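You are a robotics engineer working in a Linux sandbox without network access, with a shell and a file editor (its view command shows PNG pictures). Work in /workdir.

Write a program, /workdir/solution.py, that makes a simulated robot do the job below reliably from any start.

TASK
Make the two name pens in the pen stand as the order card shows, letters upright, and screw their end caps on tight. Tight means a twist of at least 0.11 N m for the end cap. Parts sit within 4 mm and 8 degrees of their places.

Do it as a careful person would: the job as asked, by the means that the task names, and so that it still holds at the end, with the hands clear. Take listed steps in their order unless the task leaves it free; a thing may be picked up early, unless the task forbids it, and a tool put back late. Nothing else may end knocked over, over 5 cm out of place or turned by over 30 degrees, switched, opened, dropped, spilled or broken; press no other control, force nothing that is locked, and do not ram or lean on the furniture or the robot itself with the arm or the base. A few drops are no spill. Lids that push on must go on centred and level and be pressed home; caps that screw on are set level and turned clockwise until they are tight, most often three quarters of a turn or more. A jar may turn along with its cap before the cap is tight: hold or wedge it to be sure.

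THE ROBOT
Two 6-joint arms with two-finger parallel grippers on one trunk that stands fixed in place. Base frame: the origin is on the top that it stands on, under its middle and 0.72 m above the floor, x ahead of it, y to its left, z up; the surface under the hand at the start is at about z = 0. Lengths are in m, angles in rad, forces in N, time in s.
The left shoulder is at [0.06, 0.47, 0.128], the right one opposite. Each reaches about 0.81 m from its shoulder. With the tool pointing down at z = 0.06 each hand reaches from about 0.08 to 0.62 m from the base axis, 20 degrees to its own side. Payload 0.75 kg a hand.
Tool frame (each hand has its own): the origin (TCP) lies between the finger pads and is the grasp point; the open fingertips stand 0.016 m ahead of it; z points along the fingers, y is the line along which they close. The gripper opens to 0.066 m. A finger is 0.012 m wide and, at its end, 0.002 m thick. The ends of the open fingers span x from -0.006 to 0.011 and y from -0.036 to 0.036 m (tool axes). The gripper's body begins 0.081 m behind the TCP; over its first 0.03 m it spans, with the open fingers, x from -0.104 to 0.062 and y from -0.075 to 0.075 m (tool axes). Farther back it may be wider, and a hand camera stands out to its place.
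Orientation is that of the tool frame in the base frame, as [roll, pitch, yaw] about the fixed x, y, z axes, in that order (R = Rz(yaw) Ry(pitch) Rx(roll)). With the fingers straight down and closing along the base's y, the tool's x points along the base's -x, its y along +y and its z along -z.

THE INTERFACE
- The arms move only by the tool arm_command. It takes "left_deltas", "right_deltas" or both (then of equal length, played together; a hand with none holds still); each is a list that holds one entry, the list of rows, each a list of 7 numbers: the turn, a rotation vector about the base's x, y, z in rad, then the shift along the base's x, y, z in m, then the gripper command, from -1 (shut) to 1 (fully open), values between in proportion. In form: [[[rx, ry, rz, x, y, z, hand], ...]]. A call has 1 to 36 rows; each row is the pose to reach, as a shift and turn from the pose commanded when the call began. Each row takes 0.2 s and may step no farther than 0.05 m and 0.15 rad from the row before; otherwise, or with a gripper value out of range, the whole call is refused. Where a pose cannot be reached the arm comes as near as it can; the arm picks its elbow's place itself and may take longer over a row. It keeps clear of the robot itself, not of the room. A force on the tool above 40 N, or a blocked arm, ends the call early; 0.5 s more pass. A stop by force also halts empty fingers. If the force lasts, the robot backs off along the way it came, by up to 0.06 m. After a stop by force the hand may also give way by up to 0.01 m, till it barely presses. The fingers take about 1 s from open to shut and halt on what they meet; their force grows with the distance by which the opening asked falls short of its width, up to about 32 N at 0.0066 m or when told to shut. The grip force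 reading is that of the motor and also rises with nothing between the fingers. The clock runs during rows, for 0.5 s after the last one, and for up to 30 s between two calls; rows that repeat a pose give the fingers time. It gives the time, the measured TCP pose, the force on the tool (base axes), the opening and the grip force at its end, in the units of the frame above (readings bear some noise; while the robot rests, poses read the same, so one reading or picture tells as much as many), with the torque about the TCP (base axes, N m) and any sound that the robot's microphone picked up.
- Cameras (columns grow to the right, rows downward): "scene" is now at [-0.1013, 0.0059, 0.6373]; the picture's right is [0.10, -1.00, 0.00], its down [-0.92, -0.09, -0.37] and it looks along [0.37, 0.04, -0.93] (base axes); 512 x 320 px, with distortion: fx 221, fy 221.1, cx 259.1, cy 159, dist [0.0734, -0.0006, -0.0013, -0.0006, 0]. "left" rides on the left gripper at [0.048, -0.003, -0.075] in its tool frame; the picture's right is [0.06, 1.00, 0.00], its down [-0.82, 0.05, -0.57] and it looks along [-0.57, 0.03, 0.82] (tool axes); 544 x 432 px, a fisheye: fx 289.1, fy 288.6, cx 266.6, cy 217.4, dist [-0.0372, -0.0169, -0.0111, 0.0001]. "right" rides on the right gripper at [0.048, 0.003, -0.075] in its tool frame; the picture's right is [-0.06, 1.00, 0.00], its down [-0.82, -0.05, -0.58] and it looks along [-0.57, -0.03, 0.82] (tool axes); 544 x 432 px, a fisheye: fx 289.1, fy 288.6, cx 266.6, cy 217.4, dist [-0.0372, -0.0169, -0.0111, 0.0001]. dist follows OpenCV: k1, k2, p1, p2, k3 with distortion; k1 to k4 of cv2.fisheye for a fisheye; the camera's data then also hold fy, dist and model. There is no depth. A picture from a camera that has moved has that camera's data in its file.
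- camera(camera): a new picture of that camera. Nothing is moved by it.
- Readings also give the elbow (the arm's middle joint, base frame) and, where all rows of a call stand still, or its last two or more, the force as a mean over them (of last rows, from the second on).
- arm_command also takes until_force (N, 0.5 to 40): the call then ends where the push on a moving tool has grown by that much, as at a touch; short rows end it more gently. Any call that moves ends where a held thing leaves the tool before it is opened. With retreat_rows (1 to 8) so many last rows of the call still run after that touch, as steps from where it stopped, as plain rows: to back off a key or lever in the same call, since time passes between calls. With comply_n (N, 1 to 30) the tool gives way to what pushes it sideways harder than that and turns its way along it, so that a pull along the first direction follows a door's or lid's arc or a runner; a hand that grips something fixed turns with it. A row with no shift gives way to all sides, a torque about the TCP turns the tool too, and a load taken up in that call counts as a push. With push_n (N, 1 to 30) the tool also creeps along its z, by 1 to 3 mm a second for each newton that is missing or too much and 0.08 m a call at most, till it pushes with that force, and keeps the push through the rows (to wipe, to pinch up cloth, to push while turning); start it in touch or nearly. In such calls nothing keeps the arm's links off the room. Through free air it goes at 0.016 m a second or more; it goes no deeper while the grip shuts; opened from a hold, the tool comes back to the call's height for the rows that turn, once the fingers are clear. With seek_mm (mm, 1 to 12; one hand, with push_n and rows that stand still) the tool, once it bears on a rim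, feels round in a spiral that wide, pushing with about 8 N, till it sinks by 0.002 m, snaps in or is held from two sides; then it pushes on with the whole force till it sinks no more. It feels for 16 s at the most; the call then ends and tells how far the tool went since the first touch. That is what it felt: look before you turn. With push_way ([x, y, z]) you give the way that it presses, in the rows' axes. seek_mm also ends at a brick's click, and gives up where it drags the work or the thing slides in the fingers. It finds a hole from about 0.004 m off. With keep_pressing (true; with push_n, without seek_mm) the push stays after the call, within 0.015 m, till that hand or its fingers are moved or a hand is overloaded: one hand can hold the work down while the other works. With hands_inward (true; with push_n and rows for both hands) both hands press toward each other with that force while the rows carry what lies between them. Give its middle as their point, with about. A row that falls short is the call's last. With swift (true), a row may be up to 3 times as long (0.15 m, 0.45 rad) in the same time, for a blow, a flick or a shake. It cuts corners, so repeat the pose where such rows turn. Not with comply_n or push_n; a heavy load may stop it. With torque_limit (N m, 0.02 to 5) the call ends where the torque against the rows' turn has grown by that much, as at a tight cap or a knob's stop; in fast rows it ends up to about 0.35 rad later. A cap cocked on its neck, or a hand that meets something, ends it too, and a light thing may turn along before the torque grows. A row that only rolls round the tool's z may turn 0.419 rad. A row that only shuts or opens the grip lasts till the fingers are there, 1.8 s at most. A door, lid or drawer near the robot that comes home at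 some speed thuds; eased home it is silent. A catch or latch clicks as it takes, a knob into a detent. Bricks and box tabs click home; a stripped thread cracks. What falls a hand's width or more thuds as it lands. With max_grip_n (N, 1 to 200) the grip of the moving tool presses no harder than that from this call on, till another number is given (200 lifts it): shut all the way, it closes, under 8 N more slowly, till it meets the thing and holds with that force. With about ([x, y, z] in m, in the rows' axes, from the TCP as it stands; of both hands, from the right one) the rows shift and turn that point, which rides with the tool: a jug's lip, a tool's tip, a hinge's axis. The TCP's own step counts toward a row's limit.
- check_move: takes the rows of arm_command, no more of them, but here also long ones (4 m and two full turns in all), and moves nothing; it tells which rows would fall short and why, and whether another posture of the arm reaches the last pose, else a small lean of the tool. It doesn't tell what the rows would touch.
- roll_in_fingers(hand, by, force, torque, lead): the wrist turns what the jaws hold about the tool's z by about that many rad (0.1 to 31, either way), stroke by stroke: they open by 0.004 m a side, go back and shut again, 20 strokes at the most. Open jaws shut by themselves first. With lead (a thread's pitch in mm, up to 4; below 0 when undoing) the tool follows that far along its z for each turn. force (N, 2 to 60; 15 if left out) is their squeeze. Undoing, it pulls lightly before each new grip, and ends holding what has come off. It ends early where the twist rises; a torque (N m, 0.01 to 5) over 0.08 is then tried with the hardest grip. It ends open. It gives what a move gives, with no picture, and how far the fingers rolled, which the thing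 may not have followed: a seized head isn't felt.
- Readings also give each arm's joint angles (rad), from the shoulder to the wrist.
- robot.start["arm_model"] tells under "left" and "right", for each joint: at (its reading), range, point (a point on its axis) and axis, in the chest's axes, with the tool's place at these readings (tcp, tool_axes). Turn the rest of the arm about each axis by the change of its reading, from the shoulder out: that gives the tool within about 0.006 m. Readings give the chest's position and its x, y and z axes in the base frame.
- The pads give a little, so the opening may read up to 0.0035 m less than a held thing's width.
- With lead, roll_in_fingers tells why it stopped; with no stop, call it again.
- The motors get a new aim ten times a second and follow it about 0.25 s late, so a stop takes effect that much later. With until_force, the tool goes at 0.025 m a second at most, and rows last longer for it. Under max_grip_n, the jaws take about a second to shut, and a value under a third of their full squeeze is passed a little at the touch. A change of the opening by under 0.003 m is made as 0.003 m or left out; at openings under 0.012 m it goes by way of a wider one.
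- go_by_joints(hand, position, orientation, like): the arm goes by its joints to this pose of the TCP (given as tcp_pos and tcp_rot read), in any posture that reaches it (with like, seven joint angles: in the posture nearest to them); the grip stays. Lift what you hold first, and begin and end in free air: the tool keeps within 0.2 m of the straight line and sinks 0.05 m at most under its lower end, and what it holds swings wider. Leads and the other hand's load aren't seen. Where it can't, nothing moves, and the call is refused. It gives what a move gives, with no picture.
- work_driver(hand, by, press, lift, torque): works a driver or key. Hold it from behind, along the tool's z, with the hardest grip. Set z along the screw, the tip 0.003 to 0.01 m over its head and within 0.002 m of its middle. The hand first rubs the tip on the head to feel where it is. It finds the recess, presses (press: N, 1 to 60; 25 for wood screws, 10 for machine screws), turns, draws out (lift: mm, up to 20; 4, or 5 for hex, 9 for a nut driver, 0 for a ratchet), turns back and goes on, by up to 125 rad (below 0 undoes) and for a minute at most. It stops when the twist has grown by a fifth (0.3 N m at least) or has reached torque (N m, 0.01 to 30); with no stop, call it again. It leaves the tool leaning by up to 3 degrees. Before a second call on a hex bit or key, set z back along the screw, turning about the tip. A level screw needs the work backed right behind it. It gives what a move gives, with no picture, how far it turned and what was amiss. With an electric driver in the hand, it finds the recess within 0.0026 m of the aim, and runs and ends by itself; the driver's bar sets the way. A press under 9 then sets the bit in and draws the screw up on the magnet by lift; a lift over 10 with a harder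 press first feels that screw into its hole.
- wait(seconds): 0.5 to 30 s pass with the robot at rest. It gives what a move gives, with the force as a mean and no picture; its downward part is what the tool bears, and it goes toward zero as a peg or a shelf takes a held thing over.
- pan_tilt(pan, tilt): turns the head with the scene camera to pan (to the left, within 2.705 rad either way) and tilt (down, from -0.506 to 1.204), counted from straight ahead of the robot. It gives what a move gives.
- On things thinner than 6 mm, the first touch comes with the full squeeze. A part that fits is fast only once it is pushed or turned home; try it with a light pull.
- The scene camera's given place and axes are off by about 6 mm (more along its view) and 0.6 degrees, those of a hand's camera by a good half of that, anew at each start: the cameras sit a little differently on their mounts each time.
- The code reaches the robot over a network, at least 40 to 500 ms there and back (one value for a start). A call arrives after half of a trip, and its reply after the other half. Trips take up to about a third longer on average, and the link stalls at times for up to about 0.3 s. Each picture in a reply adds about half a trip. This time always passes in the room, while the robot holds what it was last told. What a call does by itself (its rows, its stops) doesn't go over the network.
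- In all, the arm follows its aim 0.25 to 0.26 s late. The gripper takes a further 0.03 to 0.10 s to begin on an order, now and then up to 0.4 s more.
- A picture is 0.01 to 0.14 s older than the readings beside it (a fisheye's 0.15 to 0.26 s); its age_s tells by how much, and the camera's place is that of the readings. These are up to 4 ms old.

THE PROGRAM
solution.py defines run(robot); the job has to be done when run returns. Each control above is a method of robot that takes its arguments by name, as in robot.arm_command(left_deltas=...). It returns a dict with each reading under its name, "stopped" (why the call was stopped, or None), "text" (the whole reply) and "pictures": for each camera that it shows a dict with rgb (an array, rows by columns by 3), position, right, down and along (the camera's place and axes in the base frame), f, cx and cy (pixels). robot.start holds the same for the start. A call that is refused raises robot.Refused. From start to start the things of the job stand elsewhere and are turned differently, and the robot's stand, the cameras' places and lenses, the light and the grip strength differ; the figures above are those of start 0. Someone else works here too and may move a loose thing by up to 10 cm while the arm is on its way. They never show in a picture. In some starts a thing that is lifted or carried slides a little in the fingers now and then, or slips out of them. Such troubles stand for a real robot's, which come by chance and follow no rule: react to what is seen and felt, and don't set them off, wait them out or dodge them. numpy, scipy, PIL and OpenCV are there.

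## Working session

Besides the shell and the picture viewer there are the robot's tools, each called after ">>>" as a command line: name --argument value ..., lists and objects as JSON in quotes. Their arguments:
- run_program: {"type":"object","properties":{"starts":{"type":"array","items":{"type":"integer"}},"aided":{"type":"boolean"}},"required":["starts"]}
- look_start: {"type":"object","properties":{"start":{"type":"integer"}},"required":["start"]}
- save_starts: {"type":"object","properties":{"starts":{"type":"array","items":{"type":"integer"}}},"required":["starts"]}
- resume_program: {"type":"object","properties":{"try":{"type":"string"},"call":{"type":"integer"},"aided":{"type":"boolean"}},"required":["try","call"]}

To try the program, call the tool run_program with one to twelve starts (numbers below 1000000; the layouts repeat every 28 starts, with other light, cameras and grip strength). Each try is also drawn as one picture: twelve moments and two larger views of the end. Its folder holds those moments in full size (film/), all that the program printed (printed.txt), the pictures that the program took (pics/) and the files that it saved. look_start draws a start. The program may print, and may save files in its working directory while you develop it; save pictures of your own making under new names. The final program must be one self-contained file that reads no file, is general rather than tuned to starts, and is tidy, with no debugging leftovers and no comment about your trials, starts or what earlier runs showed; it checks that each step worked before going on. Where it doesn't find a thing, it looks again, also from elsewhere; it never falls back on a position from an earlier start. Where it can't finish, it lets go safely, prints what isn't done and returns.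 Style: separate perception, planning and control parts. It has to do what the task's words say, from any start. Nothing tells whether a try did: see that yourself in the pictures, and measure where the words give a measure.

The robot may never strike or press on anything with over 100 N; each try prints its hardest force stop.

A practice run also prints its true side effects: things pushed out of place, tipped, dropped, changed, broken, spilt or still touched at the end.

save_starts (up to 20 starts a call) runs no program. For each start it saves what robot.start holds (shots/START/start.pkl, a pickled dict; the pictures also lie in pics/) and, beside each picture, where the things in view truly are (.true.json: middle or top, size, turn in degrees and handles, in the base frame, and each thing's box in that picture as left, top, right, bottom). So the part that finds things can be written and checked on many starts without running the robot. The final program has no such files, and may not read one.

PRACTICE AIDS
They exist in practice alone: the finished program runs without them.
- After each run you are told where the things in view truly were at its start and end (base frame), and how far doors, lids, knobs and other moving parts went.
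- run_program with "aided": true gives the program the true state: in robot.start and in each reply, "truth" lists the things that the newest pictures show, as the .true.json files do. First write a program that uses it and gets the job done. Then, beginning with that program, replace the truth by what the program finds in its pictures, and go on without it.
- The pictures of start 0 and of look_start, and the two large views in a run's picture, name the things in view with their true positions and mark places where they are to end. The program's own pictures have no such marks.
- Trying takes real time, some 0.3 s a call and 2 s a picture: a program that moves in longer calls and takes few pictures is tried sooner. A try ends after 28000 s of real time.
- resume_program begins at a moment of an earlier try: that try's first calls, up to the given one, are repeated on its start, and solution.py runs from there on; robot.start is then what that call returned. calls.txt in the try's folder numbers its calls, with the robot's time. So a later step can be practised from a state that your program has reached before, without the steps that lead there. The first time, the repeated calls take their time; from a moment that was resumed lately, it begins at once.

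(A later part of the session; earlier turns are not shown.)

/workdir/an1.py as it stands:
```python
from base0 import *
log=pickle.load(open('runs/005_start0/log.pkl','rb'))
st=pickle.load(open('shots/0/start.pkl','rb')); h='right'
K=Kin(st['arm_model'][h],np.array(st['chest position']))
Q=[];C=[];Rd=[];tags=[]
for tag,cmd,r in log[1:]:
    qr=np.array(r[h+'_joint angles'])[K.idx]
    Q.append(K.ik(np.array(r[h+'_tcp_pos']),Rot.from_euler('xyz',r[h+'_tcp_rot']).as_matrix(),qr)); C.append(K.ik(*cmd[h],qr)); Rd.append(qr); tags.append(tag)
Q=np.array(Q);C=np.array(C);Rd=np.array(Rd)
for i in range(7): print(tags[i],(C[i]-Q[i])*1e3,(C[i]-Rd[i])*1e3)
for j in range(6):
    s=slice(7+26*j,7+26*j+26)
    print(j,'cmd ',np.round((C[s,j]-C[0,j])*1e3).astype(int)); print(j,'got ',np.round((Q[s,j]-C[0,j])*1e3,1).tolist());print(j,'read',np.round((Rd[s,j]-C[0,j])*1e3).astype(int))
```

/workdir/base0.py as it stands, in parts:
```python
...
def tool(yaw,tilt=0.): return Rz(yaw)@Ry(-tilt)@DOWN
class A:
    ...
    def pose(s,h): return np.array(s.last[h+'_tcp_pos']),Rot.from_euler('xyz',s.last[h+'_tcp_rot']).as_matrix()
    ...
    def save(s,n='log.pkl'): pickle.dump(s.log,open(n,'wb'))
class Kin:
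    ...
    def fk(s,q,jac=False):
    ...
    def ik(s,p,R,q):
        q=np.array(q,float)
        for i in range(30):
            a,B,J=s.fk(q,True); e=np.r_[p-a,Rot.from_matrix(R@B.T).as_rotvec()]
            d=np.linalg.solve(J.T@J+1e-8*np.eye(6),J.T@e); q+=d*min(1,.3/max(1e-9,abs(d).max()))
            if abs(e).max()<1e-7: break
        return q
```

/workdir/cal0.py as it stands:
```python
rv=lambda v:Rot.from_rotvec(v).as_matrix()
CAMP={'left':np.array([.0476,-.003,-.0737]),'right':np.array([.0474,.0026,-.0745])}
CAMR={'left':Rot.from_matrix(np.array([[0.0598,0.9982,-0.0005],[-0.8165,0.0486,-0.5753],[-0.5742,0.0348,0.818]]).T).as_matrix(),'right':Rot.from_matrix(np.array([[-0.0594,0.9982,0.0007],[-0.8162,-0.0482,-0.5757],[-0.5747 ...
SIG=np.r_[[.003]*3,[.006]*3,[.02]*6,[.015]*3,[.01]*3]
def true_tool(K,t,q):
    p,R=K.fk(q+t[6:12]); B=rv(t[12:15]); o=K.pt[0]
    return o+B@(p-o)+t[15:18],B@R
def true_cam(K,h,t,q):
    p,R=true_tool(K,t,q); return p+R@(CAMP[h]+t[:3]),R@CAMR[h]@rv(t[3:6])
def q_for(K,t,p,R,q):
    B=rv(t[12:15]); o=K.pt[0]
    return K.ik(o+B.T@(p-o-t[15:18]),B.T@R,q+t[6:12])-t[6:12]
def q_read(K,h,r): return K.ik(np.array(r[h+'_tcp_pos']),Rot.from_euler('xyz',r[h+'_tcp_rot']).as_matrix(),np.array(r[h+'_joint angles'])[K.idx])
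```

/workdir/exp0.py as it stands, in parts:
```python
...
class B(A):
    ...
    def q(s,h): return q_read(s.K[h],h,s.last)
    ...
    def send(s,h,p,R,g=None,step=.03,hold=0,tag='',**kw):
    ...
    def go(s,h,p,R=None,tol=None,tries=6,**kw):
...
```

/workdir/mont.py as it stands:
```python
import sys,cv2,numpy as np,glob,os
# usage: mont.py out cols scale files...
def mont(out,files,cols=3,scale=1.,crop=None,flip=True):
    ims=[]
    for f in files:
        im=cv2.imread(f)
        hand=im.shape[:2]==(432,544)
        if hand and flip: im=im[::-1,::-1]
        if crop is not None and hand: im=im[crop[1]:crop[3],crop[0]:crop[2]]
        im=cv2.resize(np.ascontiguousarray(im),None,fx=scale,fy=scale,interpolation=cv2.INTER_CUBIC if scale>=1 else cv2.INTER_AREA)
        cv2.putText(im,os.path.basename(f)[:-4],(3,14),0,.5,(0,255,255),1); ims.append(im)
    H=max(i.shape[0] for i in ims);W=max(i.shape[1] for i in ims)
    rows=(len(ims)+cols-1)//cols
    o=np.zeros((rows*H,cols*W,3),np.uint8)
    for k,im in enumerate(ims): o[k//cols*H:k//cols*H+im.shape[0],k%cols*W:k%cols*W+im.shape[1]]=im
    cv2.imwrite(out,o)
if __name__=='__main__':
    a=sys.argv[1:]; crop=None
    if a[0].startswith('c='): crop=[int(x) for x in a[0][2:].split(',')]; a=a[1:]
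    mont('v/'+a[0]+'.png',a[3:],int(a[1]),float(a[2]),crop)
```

>>> resume_program --try "runs/008_start2" --call 24 --aided true

```text
start 2: the program ran to its end; ended at 47 s after 7 calls; force stops 0; side effects: none; picture: runs/009_start2/film.png
truly, at the start (base frame, m): teal pen middle [0.302, -0.265, 0.006], turned 180.0 degrees; letter bead middle [0.365, 0.041, 0.008], turned 6.0 degrees; letter bead middle [0.287, 0.193, 0.008], turned -123.0 degrees; letter bead middle [0.274, 0.147, 0.008], turned -139.0 degrees; letter bead middle [0.163, 0.142, 0.008], turned 24.0 degrees; letter bead middle [0.362, 0.081, 0.008], turned 112.0 degrees; letter bead middle [0.38, -0.049, 0.008], turned -133.0 degrees; pink round bead middle [0.123, -0.031, 0.007], turned 83.0 degrees; purple pen middle [0.376, -0.255, 0.006], turned -179.0 degrees; yellow round bead middle [0.435, 0.027, 0.011], turned 15.0 degrees; letter bead middle [0.336, 0.289, 0.008], turned 173.0 degrees; letter bead middle [0.108, 0.288, 0.008], turned -69.0 degrees; letter bead middle [0.405, 0.157, 0.008], turned 41.0 degrees; letter bead middle [0.275, -0.134, 0.008], turned -150.0 degrees; yellow round bead middle [0.448, -0.118, 0.011], turned 35.0 degrees; end cap middle [0.105, -0.269, 0.007], turned 154.0 degrees
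truly, at the end (base frame, m): teal pen middle [0.259, 0.026, 0.117], turned -171.0 degrees; letter bead middle [0.365, 0.041, 0.008], turned 6.0 degrees; letter bead middle [0.287, 0.193, 0.008], turned -123.0 degrees; letter bead middle [0.274, 0.147, 0.008], turned -139.0 degrees; letter bead middle [0.163, 0.142, 0.008], turned 24.0 degrees; letter bead middle [0.362, 0.081, 0.008], turned 112.0 degrees; letter bead middle [0.38, -0.049, 0.008], turned -133.0 degrees; pink round bead middle [0.123, -0.031, 0.007], turned 83.0 degrees; purple pen middle [0.376, -0.255, 0.006], turned -179.0 degrees; yellow round bead middle [0.435, 0.027, 0.011], turned 15.0 degrees; letter bead middle [0.336, 0.289, 0.008], turned 173.0 degrees; letter bead middle [0.108, 0.288, 0.008], turned -69.0 degrees; letter bead middle [0.405, 0.157, 0.008], turned 41.0 degrees; letter bead middle [0.275, -0.134, 0.008], turned -150.0 degrees; yellow round bead middle [0.448, -0.118, 0.011], turned 35.0 degrees; end cap middle [0.105, -0.269, 0.007], turned 154.0 degrees
[0.2654 0.04   0.0951] F [-0.8, -5.6, 9.9] w 0.01 gf 33.0 t 44.4 right hand out of reach, approached as far as the arm can: row 3 (row 3: joint 4, 6 at its end (1 is at the shoulder); short by 0.0 m and 0.0 rad) | the right tool went since the first touch: [0.0005, 0.0046, -0.0023]
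    teal pen [0.273, 0.056, 0.125] -171.0 7 [0.03, 0.221]
grip -0.2 [0.2559 0.0422 0.0847] F [-0.6, -0.6, 0.6] w 0.0263 gf 0.3 t 45.4 
    teal pen [0.258, 0.031, 0.117] -168.0 14 [0.023, 0.211]
 right [ 0.2396 -0.002   0.1215] [[-7.5, 3.9, -20.6]] deg [-2.1  1.4  0.3] F [1.8, 4.8, -3.5] w 0.0263 gf 0.2 t 46.5 
    teal pen [0.259, 0.026, 0.117] -171.0 17 [0.023, 0.21]
```

```bash
cd /workdir; ls runs/009_start2/pics/; python3 mont.py a 3 1 $(ls runs/008_start2/pics/*.png | tail -3) $(ls runs/009_start2/pics/*left.png | tail -3); python3 -c "
import pickle
for t,c,r in pickle.load(open('runs/009_start2/log.pkl','rb')): print(r.get('right_joint angles'))
for t,c,r in pickle.load(open('runs/008_start2/log.pkl','rb'))[-4:]: print(r.get('right_joint angles'))"
```

```text
032_left.json
032_left.png
034_left.json
034_left.png
036_left.json
036_left.png
037_right.json
037_right.png
[1.141, 0.37, 0.0, 2.049, 3.058, 0.571, -3.046]
None
[1.157, 0.384, 0.0, 2.049, 3.047, 0.557, -3.019]
None
[1.169, 0.222, 0.0, 2.211, 3.042, 0.513, -3.002]
None
None
[1.141, 0.323, 0.0, 2.059, 3.058, 0.492, -3.028]
None
[1.136, 0.351, 0.0, 2.063, 3.044, 0.555, -3.028]
None
```

View /workdir/v/a.png

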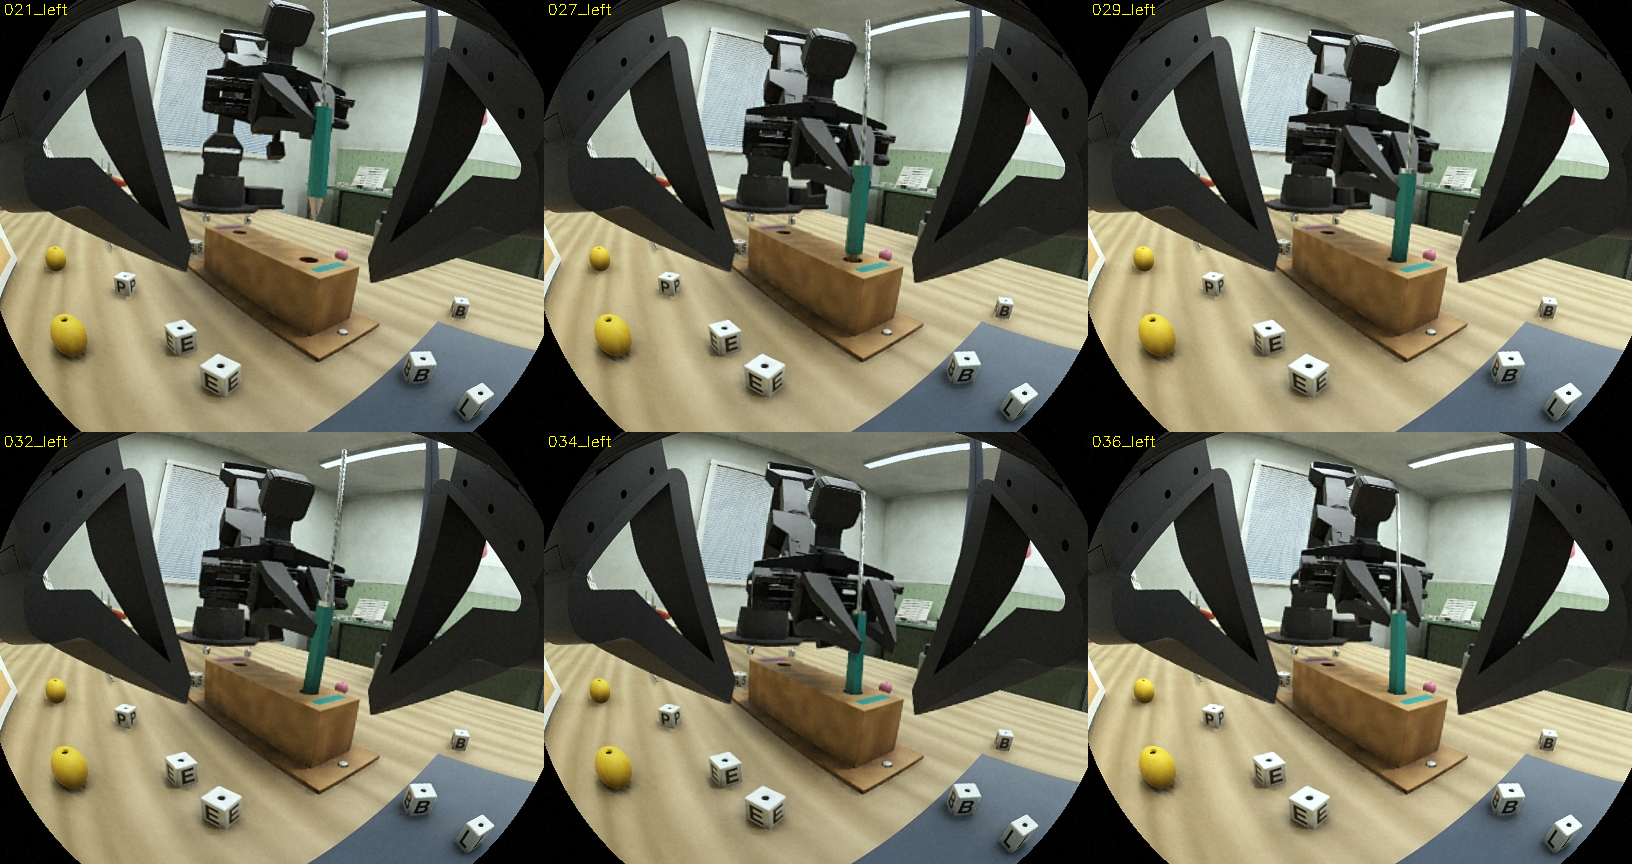

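```bash
cd /workdir; cat >> an1.py <<'E'
print()
Pp=np.array([r[h+'_tcp_pos'] for tag,cmd,r in log[1:]]); F=np.array([r[h+'_contact_force']+r[h+'_torque'] for tag,cmd,r in log[1:]])
for i in list(range(0,33))+list(range(111,124)): print('%-7s'%tags[i],np.round((Rd[i]-C[0])*1e3).astype(int),np.round((Q[i]-C[0])*1e3,1),np.round((K.fk(Rd[i])[0]-Pp[i])*1e3,1),(K.fk(Q[i],True)[2].T@F[i]).round(2))
E
python3 an1.py | tail -46
```

```text
        [ -5 -10   0  15   5 -11] [ -5.6  -8.9   0.3  14.5   5.  -10.2] [-0.3  0.3  0.7] [ 0.19 -0.89 -0.77  0.01 -0.07 -0.05]
w       [ -5  -8   2  16   1 -11] [ -4.7  -9.1   3.2  16.7   0.4 -10.8] [0.3 0.3 0. ] [ 0.29 -1.37 -1.16  0.06 -0.15 -0.04]
w       [ -5  -8   4  16   1 -11] [ -4.5  -8.3   3.   16.5   1.7 -10.5] [ 0.3 -0.  -0.4] [ 0.11 -1.23 -1.01 -0.   -0.12 -0.02]
w       [ -5  -8   4  16   1 -11] [ -5.   -7.5   3.5  16.8   0.5 -11.1] [ 0.1 -0.1  0. ] [-0.04 -0.96 -0.86 -0.09 -0.1  -0.04]
w       [ -5  -8   6  16   1 -11] [ -6.3  -6.5   2.8  20.1   2.3 -14.4] [-0.1 -0.4 -0.4] [ 0.2  -0.77 -0.46 -0.    0.05 -0.05]
w       [ -5  -8   6  18   0 -11] [ -6.2  -7.1   4.4  20.1   1.2 -14.4] [-0.2  0.  -0. ] [-0.12 -0.63 -0.38 -0.05  0.08  0.  ]
w       [ -5  -6   6  18   0 -11] [ -6.4  -7.2   5.6  20.2   0.2 -14.6] [-0.2  0.3 -0.6] [-0.11 -0.48 -0.22 -0.06  0.09 -0.02]
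j0 2    [ -5  -6   6  18   0 -11] [ -5.4  -7.2   5.9  19.6  -0.2 -13.4] [ 0.1  0.2 -0.5] [ 0.01 -0.78 -0.71 -0.01 -0.07 -0.01]
j0 4    [ -1  -6   6  18   0 -11] [ -1.5  -6.2   6.2  18.4  -0.5 -12.7] [-0.1  0.2  0. ] [-0.21 -0.57  0.06  0.01  0.27  0.05]
j0 6    [ -1  -6   6  18   0 -11] [ -1.4  -5.9   5.8  18.3  -0.4 -12.6] [-0.1  0.1  0. ] [-0.15 -0.25  0.63  0.04  0.53  0.06]
j0 8    [  4  -6   6  15   0 -11] [  3.4  -6.2   7.5  14.5  -1.9 -10.3] [-0.3  0.3  0.4] [-0.17 -0.19  0.54 -0.01  0.4   0.02]
j0 10   [  4  -6   6  15   0 -11] [  3.4  -6.1   7.8  14.5  -2.3 -10.3] [-0.3  0.3  0.5] [-0.08 -0.42  0.17  0.01  0.27  0.02]
j0 12   [  6  -5   6  13   0 -11] [  5.3  -6.    6.9  15.2  -1.5 -11.8] [ 0.1  0.2 -0.1] [ 0.15 -0.41 -0.15  0.07 -0.02 -0.  ]
j0 14   [  7  -5   6  13   0 -11] [  7.6  -4.3   4.8  14.9   0.9 -11.3] [ 0.5 -0.2 -0. ] [-0.48 -0.25 -0.05 -0.11 -0.    0.04]
j0 16   [  7  -5   6  13   0 -11] [  7.6  -4.3   5.1  14.9   0.6 -11.3] [ 0.5 -0.2  0.1] [-0.24 -0.57 -0.05 -0.02  0.12  0.05]
j0 20   [ 13  -5   6  13   1 -11] [13.3 -4.4  4.9 11.9  0.8 -8.7] [-0.1 -0.1 -0.1] [-0.03 -0.49 -0.2   0.05 -0.02  0.05]
j0 24   [18 -5  6  9  1 -6] [18.3 -4.6  6.2  8.7  0.7 -5.8] [0.1 0.1 0.3] [ 0.09 -0.28  0.06  0.06 -0.01 -0.02]
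j0 28   [ 18  -5   6  20   1 -18] [ 18.7  -4.2   5.1  19.2   2.7 -16.5] [0.2 0.1 0.2] [-0.29 -0.1   0.39 -0.21  0.26 -0.08]
j0 24   [ 18  -5   6  22   1 -20] [ 17.9  -4.2   5.1  23.5   2.9 -21.8] [0.2 0.2 0.2] [ 0.21 -0.36 -0.15 -0.02 -0.01 -0.04]
j0 20   [ 18  -5   6  16   3 -14] [ 17.6  -4.7   5.7  15.9   4.5 -13.6] [-0.1  0.4  0.2] [-0.11 -0.07  0.61  0.03  0.33  0.05]
j0 16   [ 11  -5   6  16   3 -18] [ 12.4  -4.4   6.3  14.2   2.5 -13.7] [0.3 0.  0.4] [0.26 0.36 0.95 0.07 0.36 0.01]
j0 12   [  9  -5   6  16   1 -14] [  9.4  -4.1   4.9  16.8   2.7 -15.2] [0.3 0.  0.2] [ 0.25 -0.53 -0.37  0.14  0.08  0.03]
j0 8    [  2  -5   6  16   1 -20] [  2.5  -5.    7.6  16.8  -1.  -18.7] [0.3 0.1 0.5] [-0.22 -0.09 -0.18 -0.14 -0.01 -0.03]
j0 4    [  2  -5   6  16   1 -21] [  1.1  -5.2   7.8  18.3  -1.  -21.8] [0.  0.3 0.5] [-0.06 -0.03 -0.02 -0.12  0.07 -0.06]
j0 0    [ -3  -5   7  18  -4 -21] [ -2.2  -4.6   6.4  17.5  -4.2 -19.8] [ 0.2 -0.1  0. ] [ 0.33 -0.52 -1.02  0.11 -0.35  0.  ]
j0 -4   [ -8  -5   7  18   1 -20] [ -7.9  -3.5   5.3  18.9   1.8 -19.5] [ 0.  -0.2  0.1] [ 0.69  0.02  1.28  0.14  0.69 -0.06]
j0 -8   [-12  -5   7  20   0 -21] [-12.4  -3.9   5.   19.9   0.5 -21.4] [-0.3 -0.2 -0.2] [ 0.03 -0.63 -0.44  0.02  0.03 -0.01]
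j0 -12  [-14  -5   7  15  -2 -16] [-13.8  -4.1   6.6  15.2  -3.  -15.3] [ 0.  -0.2  0.2] [ 0.49 -0.27  0.45  0.22  0.29  0.05]
j0 -16  [-21  -5   7  15   1 -21] [-19.6  -4.7   7.3  13.4  -0.1 -19.3] [ 0.3 -0.1  0.2] [ 0.52  0.27  1.05  0.14  0.49 -0.02]
j0 -20  [-28  -5   7  22   1 -21] [-27.2  -4.1   6.3  22.9   1.6 -22.4] [ 0.4 -0.1  0.2] [ 0.05 -0.15  0.26 -0.03  0.18 -0.03]
j0 -24  [-28  -5   7  16   3 -14] [-27.9  -3.8   5.7  18.9   2.7 -16. ] [ 0.3 -0.4  0. ] [0.42 0.46 1.31 0.2  0.58 0.03]
j0 -28  [-31  -3   6  16   3 -16] [-30.6  -3.4   5.9  16.8   2.  -15.3] [ 0.2 -0.1 -0.2] [-0.06  0.2   1.07 -0.04  0.52  0.  ]
j0 0    [ -7  -3   6  16   3 -11] [ -7.2  -3.1   6.2  16.7   1.3 -11.4] [-0.1 -0.1 -0. ] [-0.06 -0.14  0.21  0.07  0.27  0.05]
j4 2    [-5 -1  6  2  3 -7] [-4.6 -1.6  4.9  3.8  0.8 -8.7] [ 0.2 -0.6 -0.8] [-0.18 -0.41 -1.21 -0.12 -0.7  -0.02]
j4 4    [-3 -1  6  2 10 -6] [-4.  -2.2  6.1  4.4  7.3 -6.9] [-0.2 -0.2 -0.7] [ 0.16 -0.04  0.22  0.02  0.05 -0.02]
j4 6    [-3 -1  6  2 10 -6] [-4.4 -1.5  5.   5.9  9.7 -8.2] [-0.1 -0.1 -0.6] [ 0.12  0.17 -0.43  0.   -0.43 -0.  ]
j4 8    [-3 -1  6  4 19 -6] [-3.5 -1.2  3.8  3.6 19.5 -5.9] [-0.4 -0.1 -0.8] [-0.27  0.34  1.16 -0.18  0.49 -0.03]
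j4 10   [-3 -1  6  4 19 -6] [-2.8 -1.6  4.3  2.  19.4 -2.5] [-0.3 -0.  -0.8] [ 0.19  0.02 -0.4  -0.04 -0.38 -0.08]
j4 12   [ -3  -1   6   9  26 -14] [ -4.1  -1.7   4.6  12.1  26.5 -17. ] [-0.  -0.  -0.7] [ 0.4   0.37  0.    0.1  -0.22 -0.02]
j4 14   [ -3  -1   6  11  31 -16] [ -2.   -2.2   5.2   8.9  29.2 -12.3] [-0.1 -0.2 -0.9] [ 0.11  0.25  0.16 -0.05  0.03 -0.05]
j4 16   [ -3  -1   6  11  31 -16] [ -1.7  -2.3   5.7   8.8  28.9 -12. ] [ 0.  -0.2 -0.8] [ 0.35 -0.1  -0.99  0.08 -0.55 -0.04]
j4 20   [ -5  -3   6  16  38 -20] [ -4.2  -2.6   6.   14.8  36.2 -17.8] [ 0.  -0.2  0.1] [-0.02  0.1   0.08 -0.07 -0.1  -0.02]
j4 24   [ -5  -3   6  16  45 -13] [ -3.8  -1.3   5.   15.8  44.9 -12.6] [ 0.3 -0.4  0.4] [ 0.01 -0.17 -0.61  0.05 -0.43  0.03]
j4 28   [ -5  -3   6  16  54 -14] [ -4.8  -0.9   4.2  17.6  54.3 -15.3] [ 0.2 -0.4  0.3] [-0.33 -0.12 -0.13 -0.11 -0.16 -0.01]
j4 24   [ -5  -3   6  15  54 -14] [ -4.9  -0.9   4.6  16.4  53.9 -14.7] [ 0.1 -0.4  0.4] [ 0.5   0.14 -0.19  0.21 -0.12  0.01]
j4 20   [ -5  -3   6  15  43 -14] [ -4.2  -2.4   7.1  14.2  41.8 -13. ] [0.2 0.1 0.6] [-0.15 -0.14 -0.61  0.06 -0.22  0.06]
```

```bash
cd /workdir; cat base0.py cal0.py exp0.py > solution.py; cat >> solution.py <<'E'
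def run(robot):
    a=B(robot); h='right'; K=a.K[h]; out=open('o.txt','w')
    a.go('left',[.25,.3,.2],tool(-.9))
    a.go(h,[.269,-.045,.21],tool(1.11,.6))
    p0,R0=a.cmd[h]; q0=K.ik(p0,R0,a.q(h))
    def rep(tag):
        p,R=a.pose(h); qr=np.array(a.last[h+'_joint angles'])[K.idx]; qc=K.ik(*a.cmd[h],q0)
        print('%-10s'%tag,((p-p0)*1e3).round(1),(Rot.from_matrix(R@R0.T).as_rotvec()*1e3).round(0),((qr-q0)*1e3).round().astype(int),((qc-q0)*1e3).round(1),file=out)
    for i in range(8): a.send(h,p0,R0); rep('still')
    for k in range(3):
      for i in list(range(1,16))+list(range(14,-1,-1)):
        d=np.eye(3)[k]*i*.0003; a.send(h,p0+d,R0); rep('%d %.1f'%(k,i*.3))
    for i in range(8):
        a.send(h,p0+[0,0,.02],R0); a.send(h,p0,R0,step=.005); rep('down')
    for i in range(8):
        a.send(h,p0+[0,0,.02],R0); a.send(h,p0,R0,step=.002,hold=5); rep('slow')
    for i in range(8):
        a.send(h,p0+[0,0,-.02],R0); a.send(h,p0,R0,step=.005); rep('up')
    out.close(); a.save()
E
```

```text
(no output)
```

>>> resume_program --try "runs/008_start2" --call 1

```text
start 2: the program ran to its end; ended at 153 s after 148 calls; force stops 0; side effects: none; picture: runs/010_start2/film.png
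truly, at the start (base frame, m): teal pen middle [0.302, -0.265, 0.006], turned 180.0 degrees; letter bead middle [0.365, 0.041, 0.008], turned 6.0 degrees; letter bead middle [0.287, 0.193, 0.008], turned -123.0 degrees; letter bead middle [0.274, 0.147, 0.008], turned -139.0 degrees; letter bead middle [0.163, 0.142, 0.008], turned 24.0 degrees; letter bead middle [0.362, 0.081, 0.008], turned 112.0 degrees; letter bead middle [0.38, -0.049, 0.008], turned -133.0 degrees; pink round bead middle [0.123, -0.031, 0.007], turned 83.0 degrees; purple pen middle [0.376, -0.255, 0.006], turned -179.0 degrees; yellow round bead middle [0.435, 0.027, 0.011], turned 15.0 degrees; letter bead middle [0.336, 0.289, 0.008], turned 173.0 degrees; letter bead middle [0.108, 0.288, 0.008], turned -69.0 degrees; letter bead middle [0.405, 0.157, 0.008], turned 41.0 degrees; letter bead middle [0.275, -0.134, 0.008], turned -150.0 degrees; yellow round bead middle [0.448, -0.118, 0.011], turned 35.0 degrees; end cap middle [0.105, -0.269, 0.007], turned 154.0 degrees
truly, at the end (base frame, m): teal pen middle [0.302, -0.265, 0.006], turned 180.0 degrees; letter bead middle [0.365, 0.041, 0.008], turned 6.0 degrees; letter bead middle [0.287, 0.193, 0.008], turned -123.0 degrees; letter bead middle [0.274, 0.147, 0.008], turned -139.0 degrees; letter bead middle [0.163, 0.142, 0.008], turned 24.0 degrees; letter bead middle [0.362, 0.081, 0.008], turned 112.0 degrees; letter bead middle [0.38, -0.049, 0.008], turned -133.0 degrees; pink round bead middle [0.123, -0.031, 0.007], turned 83.0 degrees; purple pen middle [0.376, -0.255, 0.006], turned -179.0 degrees; yellow round bead middle [0.435, 0.027, 0.011], turned 15.0 degrees; letter bead middle [0.336, 0.289, 0.008], turned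 173.0 degrees; letter bead middle [0.108, 0.288, 0.008], turned -69.0 degrees; letter bead middle [0.405, 0.157, 0.008], turned 41.0 degrees; letter bead middle [0.275, -0.134, 0.008], turned -150.0 degrees; yellow round bead middle [0.448, -0.118, 0.011], turned 35.0 degrees; end cap middle [0.105, -0.269, 0.007], turned 154.0 degrees
 left [0.25 0.3  0.2 ] [[1.8, -2.0, 2.7]] deg [ 0.7  0.2 -1. ] F [1.2, -0.5, -1.1] w 0.0659 gf 0.0 t 7.1 
 right [ 0.269 -0.045  0.21 ] [[3.0, -2.2, -6.1]] deg [-1.   1.1 -0. ] F [2.9, 5.2, 1.3] w 0.0659 gf 0.0 t 9.5
```

```bash
cd /workdir; cat $(ls -d runs/* | tail -1)/o.txt | tr -s ' ' | awk 'NR<=38 || NR>68'
```

```text
still [ 2.5 -2. -5.8] [-15. 20. 1.] [-12 13 -5 19 16 -19] [ 0. 0. -0. -0. 0. 0.]
still [ 2.4 -2. -5.7] [-15. 20. 1.] [-12 13 -5 19 16 -19] [ 0. 0. -0. -0. 0. 0.]
still [ 2.3 -1.9 -5.6] [-15. 20. 3.] [-12 13 -5 19 16 -19] [ 0. 0. -0. -0. 0. 0.]
still [ 2.3 -1.9 -5.6] [-15. 20. 3.] [-12 13 -4 19 14 -21] [ 0. 0. -0. -0. 0. 0.]
still [ 2.2 -2. -5.6] [-15. 20. 3.] [-12 13 -4 19 14 -21] [ 0. 0. -0. -0. 0. 0.]
still [ 2.2 -2. -5.6] [-13. 19. 3.] [-12 12 -4 19 14 -21] [ 0. 0. -0. -0. 0. 0.]
still [ 2.1 -2.1 -5.6] [-13. 19. 3.] [-12 12 -4 19 14 -21] [ 0. 0. -0. -0. 0. 0.]
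still [ 2.1 -2.1 -5.5] [-13. 19. 3.] [-12 12 -4 19 14 -21] [ 0. 0. -0. -0. 0. 0.]
0 0.3 [ 1.9 -2.1 -5.3] [-13. 19. 3.] [-12 12 -4 19 14 -19] [-0.7 0.5 -0.6 0.5 0.2 -0.9]
0 0.6 [ 1.8 -2.1 -5.1] [-13. 19. 3.] [-12 12 -4 19 14 -19] [-1.4 0.9 -1.2 1. 0.3 -1.8]
0 0.9 [ 1.8 -2. -5. ] [-13. 19. 3.] [-12 12 -4 19 14 -19] [-2.2 1.4 -1.8 1.5 0.5 -2.8]
0 1.2 [ 1.8 -2. -4.9] [-13. 19. 3.] [-12 12 -4 19 14 -19] [-2.9 1.9 -2.3 2. 0.7 -3.7]
0 1.5 [ 1.8 -2. -4.8] [-13. 19. 3.] [-12 12 -4 19 14 -19] [-3.6 2.4 -2.9 2.4 0.8 -4.6]
0 1.8 [ 1.7 -1.8 -4.8] [-12. 18. 4.] [-12 12 -4 19 14 -19] [-4.3 2.8 -3.5 2.9 1. -5.5]
0 2.1 [ 1.7 -1.7 -4.7] [-12. 18. 4.] [-12 12 -4 19 14 -19] [-5. 3.3 -4.1 3.4 1.2 -6.4]
0 2.4 [ 1.7 -1.7 -4.6] [-12. 18. 4.] [-12 10 -4 19 14 -19] [-5.7 3.8 -4.7 3.9 1.4 -7.4]
0 2.7 [ 1.5 -1.6 -4.5] [-13. 17. 6.] [-12 10 -4 21 14 -25] [-6.4 4.3 -5.3 4.4 1.5 -8.3]
0 3.0 [ 1.5 -1.7 -4.1] [-12. 18. 7.] [-12 10 -5 21 14 -25] [-7.1 4.8 -5.9 4.9 1.7 -9.2]
0 3.3 [ 1.7 -1.6 -3.8] [-11. 16. 6.] [-12 10 -5 23 16 -26] [ -7.9 5.2 -6.5 5.4 1.9 -10.1]
0 3.6 [ 1.8 -1.5 -3.6] [-11. 16. 6.] [-12 10 -7 23 16 -26] [ -8.6 5.7 -7.1 5.8 2. -11. ]
0 3.9 [ 1.9 -1.3 -3.3] [-11. 16. 6.] [-12 10 -7 23 16 -26] [ -9.3 6.2 -7.7 6.3 2.2 -11.9]
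0 4.2 [ 2. -1.2 -3.2] [-11. 17. 7.] [-12 10 -7 23 16 -26] [-10. 6.7 -8.2 6.8 2.4 -12.8]
0 4.5 [ 2.8 -1.6 -3.3] [-10. 15. 7.] [-16 10 -7 25 16 -30] [-10.7 7.1 -8.8 7.3 2.6 -13.7]
0 4.2 [ 2.8 -1.6 -3.1] [-10. 15. 7.] [-16 10 -7 25 16 -30] [-10. 6.7 -8.2 6.8 2.4 -12.8]
0 3.9 [ 2.8 -1.5 -2.8] [-10. 15. 7.] [-16 10 -9 25 18 -30] [ -9.3 6.2 -7.7 6.3 2.2 -11.9]
0 3.6 [ 2.8 -1.6 -2.5] [-10. 15. 7.] [-16 10 -9 25 18 -30] [ -8.6 5.7 -7.1 5.8 2. -11. ]
0 3.3 [ 2.8 -1.6 -2.4] [-10. 15. 7.] [-16 10 -9 25 18 -30] [ -7.9 5.2 -6.5 5.4 1.9 -10.1]
0 3.0 [ 2.8 -1.6 -2.3] [-9. 16. 7.] [-16 10 -9 25 18 -30] [-7.1 4.8 -5.9 4.9 1.7 -9.2]
0 2.7 [ 2.8 -1.6 -2.3] [-8. 18. 6.] [-16 10 -9 25 18 -26] [-6.4 4.3 -5.3 4.4 1.5 -8.3]
0 2.4 [ 2.8 -1.6 -2.2] [-8. 18. 4.] [-16 10 -9 25 18 -26] [-5.7 3.8 -4.7 3.9 1.4 -7.4]
0 2.1 [ 2.4 -1.4 -2.4] [-8. 18. 4.] [-14 10 -9 23 16 -23] [-5. 3.3 -4.1 3.4 1.2 -6.4]
0 1.8 [ 2.4 -1.4 -2.4] [-8. 18. 4.] [-14 10 -9 23 16 -23] [-4.3 2.8 -3.5 2.9 1. -5.5]
0 1.5 [ 2.4 -1.5 -2.4] [-8. 18. 4.] [-14 10 -9 23 16 -23] [-3.6 2.4 -2.9 2.4 0.8 -4.6]
0 1.2 [ 2.3 -1.5 -2.4] [-8. 18. 4.] [-14 10 -9 23 16 -23] [-2.9 1.9 -2.3 2. 0.7 -3.7]
0 0.9 [ 1.6 -1. -2.2] [-8. 18. 4.] [-12 10 -9 21 16 -21] [-2.2 1.4 -1.8 1.5 0.5 -2.8]
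0 0.6 [ 1.1 -0.7 -2.2] [-8. 18. 4.] [-11 10 -9 21 16 -19] [-1.4 0.9 -1.2 1. 0.3 -1.8]
0 0.3 [ 1.3 -0.5 -2.1] [-5. 16. 5.] [-11 10 -9 21 14 -19] [-0.7 0.5 -0.6 0.5 0.2 -0.9]
0 0.0 [ 1.2 -0.6 -2.2] [-6. 17. 5.] [-11 10 -9 21 14 -19] [ 0. 0. -0. -0. 0. 0.]
2 0.3 [-0.4 0.6 -1.9] [-8. 16. 7.] [ -5 10 -9 18 14 -16] [-0. -0.2 -0.8 -0.1 1. 0.1]
2 0.6 [-0.1 0.4 -1.9] [-9. 14. 6.] [ -5 10 -9 18 14 -16] [-0. -0.3 -1.6 -0.1 1.9 0.2]
2 0.9 [-0.2 0.3 -2. ] [-8. 16. 7.] [ -5 10 -9 18 14 -18] [-0. -0.5 -2.5 -0.2 2.9 0.3]
2 1.2 [-0.2 -0. -2. ] [-8. 16. 7.] [ -5 10 -9 18 14 -16] [-0. -0.6 -3.3 -0.3 3.9 0.4]
2 1.5 [-0.2 -0. -1.9] [-8. 16. 7.] [ -5 10 -9 18 16 -16] [-0. -0.8 -4.1 -0.3 4.9 0.5]
2 1.8 [-0.4 -0.4 -2.1] [-9. 16. 7.] [ -5 10 -9 18 18 -16] [-0. -0.9 -4.9 -0.4 5.8 0.6]
2 2.1 [-0.4 -0.4 -2. ] [-11. 17. 7.] [ -5 10 -9 18 18 -16] [-0. -1.1 -5.8 -0.5 6.8 0.7]
2 2.4 [-0.4 -0.4 -1.8] [-9. 16. 7.] [ -5 8 -9 18 18 -16] [-0. -1.2 -6.6 -0.5 7.8 0.8]
2 2.7 [-0.3 -0.4 -1.8] [-9. 16. 7.] [ -7 8 -9 18 18 -16] [-0. -1.4 -7.4 -0.6 8.8 0.9]
2 3.0 [-0.4 -0.4 -1.7] [-9. 16. 7.] [ -7 8 -9 18 18 -16] [-0. -1.5 -8.2 -0.7 9.7 1. ]
2 3.3 [-0.5 -0.7 -2. ] [-12. 18. 7.] [ -7 8 -9 18 21 -16] [-0. -1.7 -9.1 -0.7 10.7 1.1]
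2 3.6 [-0.5 -0.7 -1.9] [-12. 18. 7.] [ -7 8 -11 18 21 -16] [-0. -1.8 -9.9 -0.8 11.7 1.2]
2 3.9 [-0.7 -1.1 -1.9] [-13. 19. 7.] [ -7 8 -11 18 25 -16] [ -0. -2. -10.7 -0.9 12.7 1.3]
2 4.2 [-0.7 -1. -1.7] [-13. 19. 7.] [ -7 8 -11 18 25 -16] [ -0. -2.1 -11.6 -0.9 13.6 1.4]
2 4.5 [-0.6 -1. -1.5] [-12. 18. 7.] [ -7 8 -11 18 25 -16] [ -0. -2.3 -12.4 -1. 14.6 1.5]
2 4.2 [-0.8 -1.1 -1.3] [-12. 19. 4.] [ -7 8 -11 18 25 -14] [ -0. -2.1 -11.6 -0.9 13.6 1.4]
2 3.9 [-0.8 -1. -1.2] [-12. 19. 4.] [ -7 8 -11 18 25 -14] [ -0. -2. -10.7 -0.9 12.7 1.3]
2 3.6 [-0.8 -1. -1.1] [-12. 19. 4.] [ -7 8 -11 18 25 -14] [-0. -1.8 -9.9 -0.8 11.7 1.2]
2 3.3 [-0.8 -1. -1. ] [-12. 19. 4.] [ -7 8 -11 18 25 -14] [-0. -1.7 -9.1 -0.7 10.7 1.1]
2 3.0 [-0.8 -0.8 -0.9] [-10. 18. 4.] [ -5 8 -12 18 23 -14] [-0. -1.5 -8.2 -0.7 9.7 1. ]
2 2.7 [-0.7 -0.8 -0.8] [-10. 18. 4.] [ -5 8 -12 18 23 -14] [-0. -1.4 -7.4 -0.6 8.8 0.9]
2 2.4 [-0.7 -0.8 -0.8] [-10. 18. 4.] [ -5 8 -12 18 23 -14] [-0. -1.2 -6.6 -0.5 7.8 0.8]
2 2.1 [-0.6 -0.8 -0.6] [-10. 18. 4.] [ -5 6 -12 18 23 -14] [-0. -1.1 -5.8 -0.5 6.8 0.7]
2 1.8 [-0.6 -0.8 -0.6] [-10. 18. 4.] [ -5 6 -12 18 23 -14] [-0. -0.9 -4.9 -0.4 5.8 0.6]
2 1.5 [-0.6 -0.8 -0.6] [-10. 18. 4.] [ -7 6 -12 18 23 -14] [-0. -0.8 -4.1 -0.3 4.9 0.5]
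2 1.2 [-0.5 -0.6 -0.4] [-9. 16. 5.] [ -7 6 -12 18 21 -14] [-0. -0.6 -3.3 -0.3 3.9 0.4]
2 0.9 [-0.3 -0.3 -0.2] [-8. 16. 5.] [ -7 6 -11 18 19 -14] [-0. -0.5 -2.5 -0.2 2.9 0.3]
2 0.6 [-0.3 -0.3 -0.3] [-8. 16. 5.] [ -7 6 -11 18 19 -14] [-0. -0.3 -1.6 -0.1 1.9 0.2]
2 0.3 [-0.3 -0.4 -0.3] [-7. 15. 7.] [ -7 6 -11 18 19 -16] [-0. -0.2 -0.8 -0.1 1. 0.1]
2 0.0 [-0.3 -0.4 -0.4] [-7. 15. 7.] [ -7 6 -11 18 19 -16] [ 0. 0. -0. -0. 0. 0.]
down [ 0.9 -0.9 -0.9] [-5. 14. 4.] [ -9 6 -7 18 16 -16] [ 0. 0. -0. -0. 0. 0.]
down [ 0.6 -0.5 0.1] [-5. 14. 2.] [ -7 6 -11 16 16 -12] [ 0. 0. -0. -0. 0. 0.]
down [ 0.4 -0.4 0.9] [-5. 14. 5.] [ -7 5 -12 18 19 -16] [ 0. 0. -0. -0. 0. 0.]
down [ 0.4 -0.8 0.6] [-5. 12. 1.] [ -7 5 -11 16 18 -12] [ 0. 0. -0. -0. 0. 0.]
down [-0.6 -1.4 -1.8] [-7. 15. 3.] [ -7 5 -4 16 14 -12] [ 0. 0. -0. -0. 0. 0.]
down [ 0. -0.4 1.1] [-4. 11. 3.] [ -5 5 -11 16 18 -12] [ 0. 0. -0. -0. 0. 0.]
down [-0.7 -1. -0.5] [-7. 15. 7.] [ -5 3 -7 18 18 -16] [ 0. 0. -0. -0. 0. 0.]
down [-0.2 -0.2 2.3] [-1. 12. 4.] [ -5 3 -12 16 19 -12] [ 0. 0. -0. -0. 0. 0.]
slow [-0.4 -1. -0.1] [-5. 12. 4.] [ -5 3 -7 16 16 -14] [ 0. 0. -0. -0. 0. 0.]
slow [-0.8 -1.5 -0.8] [-5. 14. 5.] [ -5 3 -4 18 14 -14] [ 0. 0. -0. -0. 0. 0.]
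slow [0.1 0.2 3.3] [-1. 10. 4.] [ -5 1 -14 16 18 -14] [ 0. 0. -0. -0. 0. 0.]
slow [0. 0.1 3.8] [-0. 11. 5.] [ -7 3 -16 16 21 -14] [ 0. 0. -0. -0. 0. 0.]
slow [-0.2 -0.5 1.8] [-1. 11. 2.] [ -5 1 -11 14 18 -11] [ 0. 0. -0. -0. 0. 0.]
slow [-0.6 -0.6 2.4] [-3. 11. 4.] [ -5 1 -12 16 19 -14] [ 0. 0. -0. -0. 0. 0.]
slow [-0.2 -0.2 1.9] [ 1. 11. 5.] [ -7 1 -9 18 14 -16] [ 0. 0. -0. -0. 0. 0.]
slow [-0.2 -0.5 1.8] [-1. 12. 4.] [ -7 1 -9 18 16 -14] [ 0. 0. -0. -0. 0. 0.]
up [-0.6 -1. -5.6] [-13. 21. 6.] [ -7 10 0 19 11 -16] [ 0. 0. -0. -0. 0. 0.]
up [-0.9 -1.6 -9. ] [-18. 21. 6.] [ -7 13 7 19 7 -18] [ 0. 0. -0. -0. 0. 0.]
up [-1.3 -1.5 -8.9] [-19. 22. 7.] [ -7 12 7 21 7 -21] [ 0. 0. -0. -0. 0. 0.]
up [-0.7 -1.1 -7.6] [-14. 21. 4.] [ -7 12 5 19 7 -16] [ 0. 0. -0. -0. 0. 0.]
up [-0.8 -1.3 -8.2] [-15. 22. 5.] [ -7 12 5 19 7 -16] [ 0. 0. -0. -0. 0. 0.]
up [-1. -1.3 -7.8] [-16. 22. 8.] [ -7 12 3 21 11 -19] [ 0. 0. -0. -0. 0. 0.]
up [-0.8 -1.3 -7.2] [-16. 22. 10.] [ -7 12 2 23 11 -23] [ 0. 0. -0. -0. 0. 0.]
up [-0.5 -1.3 -6.8] [-14. 21. 6.] [ -7 12 2 21 11 -19] [ 0. 0. -0. -0. 0. 0.]
```

```bash
cd /workdir; cat >> an1.py <<'E'
print()
Rr=[Rot.from_euler('xyz',r[h+'_tcp_rot']) for tag,cmd,r in log[1:]]; Cm=[cmd[h] for tag,cmd,r in log[1:]]
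for i in list(range(33,59))+list(range(85,111)): print('%-7s'%tags[i],np.round((Rd[i]-C[0])*1e3).astype(int),'cmd',((Cm[i][0]-Cm[0][0])*1e3).round(1),'got',((Pp[i]-Pp[32])*1e3).round(1),'rot err',((Rr[i]*Rot.from_matrix(Cm[i][1]).inv()).as_rotvec()*1e3).round())
E
python3 an1.py | tail -52 | tr -s ' '
```

```text
j1 2 [ -7 -3 6 15 0 -11] cmd [ 0.1 0.1 -0.8] got [0.2 0.3 0.2] rot err [ 3. 9. -1.]
j1 4 [ -7 -3 6 15 -2 -11] cmd [ 0.1 0.3 -1.7] got [0.4 0.6 0.1] rot err [ 6. 7. -1.]
j1 6 [ -7 -3 7 23 -2 -25] cmd [ 0.2 0.4 -2.5] got [-0.8 0.7 0. ] rot err [ 9. 8. 11.]
j1 8 [-10 -1 7 22 0 -21] cmd [ 0.2 0.5 -3.4] got [ 0.3 0.3 -0.9] rot err [8. 9. 6.]
j1 10 [-10 -1 7 16 -4 -14] cmd [ 0.3 0.6 -4.2] got [ 1.2 0.5 -0.8] rot err [10. 6. -1.]
j1 12 [-10 4 7 16 3 -18] cmd [ 0.3 0.8 -5.1] got [ 0.8 -0.2 -3.8] rot err [2. 7. 3.]
j1 14 [-10 4 7 18 3 -21] cmd [ 0.4 0.9 -5.9] got [ 0.6 -0.1 -3.8] rot err [4. 6. 5.]
j1 16 [-10 4 7 18 3 -21] cmd [ 0.4 1. -6.8] got [ 0.6 -0.1 -3.9] rot err [5. 6. 5.]
j1 20 [-10 7 7 20 3 -21] cmd [ 0.5 1.2 -8.4] got [ 0.5 0.3 -5.1] rot err [7. 7. 6.]
j1 24 [-10 9 7 20 0 -21] cmd [ 0.6 1.5 -10.1] got [ 0.7 0.7 -6. ] rot err [11. 7. 5.]
j1 28 [-10 18 7 22 3 -21] cmd [ 0.7 1.7 -11.8] got [ 0.6 0.8 -9.3] rot err [ 5. 10. 5.]
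j1 24 [-10 18 7 22 5 -21] cmd [ 0.6 1.5 -10.1] got [ 0.5 0.6 -9.4] rot err [-0. 13. 4.]
j1 20 [-10 18 7 20 3 -21] cmd [ 0.5 1.2 -8.4] got [ 0.6 0.7 -9.4] rot err [-2. 13. 5.]
j1 16 [ -8 18 7 20 5 -20] cmd [ 0.4 1. -6.8] got [ 0.4 0.4 -9.5] rot err [-8. 16. 4.]
j1 12 [ -8 18 7 18 1 -18] cmd [ 0.3 0.8 -5.1] got [ 0.9 1.1 -9. ] rot err [-9. 15. 3.]
j1 8 [ -8 18 7 18 1 -18] cmd [ 0.2 0.5 -3.4] got [ 0.8 1. -9. ] rot err [-13. 17. 3.]
j1 4 [ -8 16 7 16 3 -16] cmd [ 0.1 0.3 -1.7] got [ 0.8 0.7 -8.9] rot err [-18. 17. 3.]
j1 0 [ -8 13 7 16 3 -16] cmd [ 0. -0. 0.] got [ 0.6 0.4 -6.9] rot err [-17. 17. 3.]
j1 -4 [ -8 11 7 16 3 -16] cmd [-0.1 -0.3 1.7] got [ 0.5 0.2 -6.4] rot err [-19. 18. 3.]
j1 -8 [ -8 6 7 16 3 -16] cmd [-0.2 -0.5 3.4] got [ 0.5 0. -4.2] rot err [-20. 18. 3.]
j1 -12 [ -8 2 7 16 3 -16] cmd [-0.3 -0.8 5.1] got [ 0.4 -0.2 -2.9] rot err [-18. 17. 3.]
j1 -16 [ -8 -1 7 16 3 -16] cmd [-0.5 -1.1 6.7] got [ 0.3 -0.5 -1.1] rot err [-19. 18. 3.]
j1 -20 [ -8 -3 7 16 3 -16] cmd [-0.6 -1.4 8.4] got [ 0.2 -0.3 -0.1] rot err [-21. 19. 3.]
j1 -24 [ -8 -8 6 16 5 -16] cmd [-0.7 -1.7 10.1] got [ 0. -0.9 1.8] rot err [-22. 19. 4.]
j1 -28 [ -8 -12 6 16 7 -16] cmd [-0.8 -2. 11.8] got [-0.3 -1.4 2.9] rot err [-24. 19. 3.]
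j1 0 [ -8 -8 6 13 7 -13] cmd [ 0. -0. 0.] got [ 0.6 -1. 1.7] rot err [-1. 6. 1.]
j3 2 [ -5 -1 -1 16 7 -16] cmd [-0.6 0.2 0. ] got [-0.3 1.3 2.4] rot err [0. 4. 5.]
j3 4 [ -5 -1 -1 23 7 -20] cmd [-1.1 0.5 0. ] got [-1. 1.9 2.4] rot err [1. 6. 9.]
j3 6 [ -7 -1 -1 23 7 -20] cmd [-1.7 0.7 0. ] got [-1. 1.9 2.3] rot err [-0. 2. 9.]
j3 8 [ -7 -1 0 23 5 -11] cmd [-2.3 1. 0.1] got [-1.1 1.8 1.9] rot err [0. 3. 2.]
j3 10 [ -7 -1 0 30 5 -11] cmd [-2.8 1.2 0.1] got [-2.2 2.1 1.5] rot err [-1. 6. 2.]
j3 12 [ -5 -1 0 30 5 -11] cmd [-3.4 1.4 0.1] got [-2.3 2.1 1.3] rot err [-3. 2. 2.]
j3 14 [ -7 -1 2 36 5 -11] cmd [-4. 1.7 0.1] got [-2.9 2.2 1.2] rot err [-1. 4. 2.]
j3 16 [ -5 -1 2 43 5 -11] cmd [-4.5 1.9 0.1] got [-3.9 2.6 1.2] rot err [-1. 6. 1.]
j3 20 [ -5 -1 2 50 5 -11] cmd [-5.7 2.4 0.2] got [-4.9 3.1 1.3] rot err [-1. 5. 3.]
j3 24 [ -7 -1 2 55 3 -11] cmd [-6.8 2.9 0.3] got [-5.5 3.2 1.2] rot err [-1. 2. 1.]
j3 28 [ -5 -1 2 60 3 -11] cmd [-7.9 3.4 0.4] got [-6.4 3.9 1.1] rot err [-2. 1. 3.]
j3 24 [ -5 -1 2 65 3 -11] cmd [-6.8 2.9 0.3] got [-7. 4. 1.4] rot err [ 2. 11. 1.]
j3 20 [ -5 -1 2 53 5 -11] cmd [-5.7 2.4 0.2] got [-5.7 3.1 0.9] rot err [-1. 9. -1.]
j3 16 [ -5 -1 2 50 5 -18] cmd [-4.5 1.9 0.1] got [-4.8 3. 0.8] rot err [-0. 10. 6.]
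j3 12 [ -5 -1 2 39 5 -16] cmd [-3.4 1.4 0.1] got [-3.7 2.1 0.5] rot err [-1. 8. 5.]
j3 8 [ -7 -1 2 29 5 -14] cmd [-2.3 1. 0.1] got [-2.2 1.4 0.5] rot err [-2. 7. 5.]
j3 4 [ -7 -1 2 27 5 -14] cmd [-1.1 0.5 0. ] got [-2. 1.2 0.5] rot err [ 1. 13. 3.]
j3 0 [ -7 -1 2 16 5 -13] cmd [ 0. -0. 0.] got [-0.4 0.4 0.3] rot err [-2. 12. 2.]
j3 -4 [ -7 -1 2 6 7 -11] cmd [ 1.1 -0.5 -0. ] got [ 1. -0.2 0.1] rot err [-2. 11. 2.]
j3 -8 [ -5 -1 2 -1 7 -14] cmd [ 2.3 -1. -0. ] got [ 1.9 -0.5 0.4] rot err [-2. 10. 5.]
j3 -12 [ -5 -1 4 -6 1 -14] cmd [ 3.4 -1.4 -0. ] got [ 3. -0.5 0.3] rot err [ 2. 12. 3.]
j3 -16 [ -7 -1 4 -17 5 -13] cmd [ 4.5 -1.9 0. ] got [ 4.3 -1.6 -0.3] rot err [-3. 12. 2.]
j3 -20 [ -7 -1 4 -20 5 -18] cmd [ 5.7 -2.4 0. ] got [ 4.8 -1.8 -0.2] rot err [-2. 13. 6.]
j3 -24 [ -7 -1 4 -32 5 -14] cmd [ 6.8 -2.8 0.1] got [ 6.2 -2.7 -0.1] rot err [-3. 10. 4.]
j3 -28 [ -5 -1 4 -41 0 -13] cmd [ 8. -3.3 0.1] got [ 7.7 -2.4 0.3] rot err [ 2. 10. 2.]
j3 0 [-5 -1 4 2 1 -9] cmd [ 0. -0. 0.] got [1.4 0.1 0. ] rot err [-4. 0. 4.]
```

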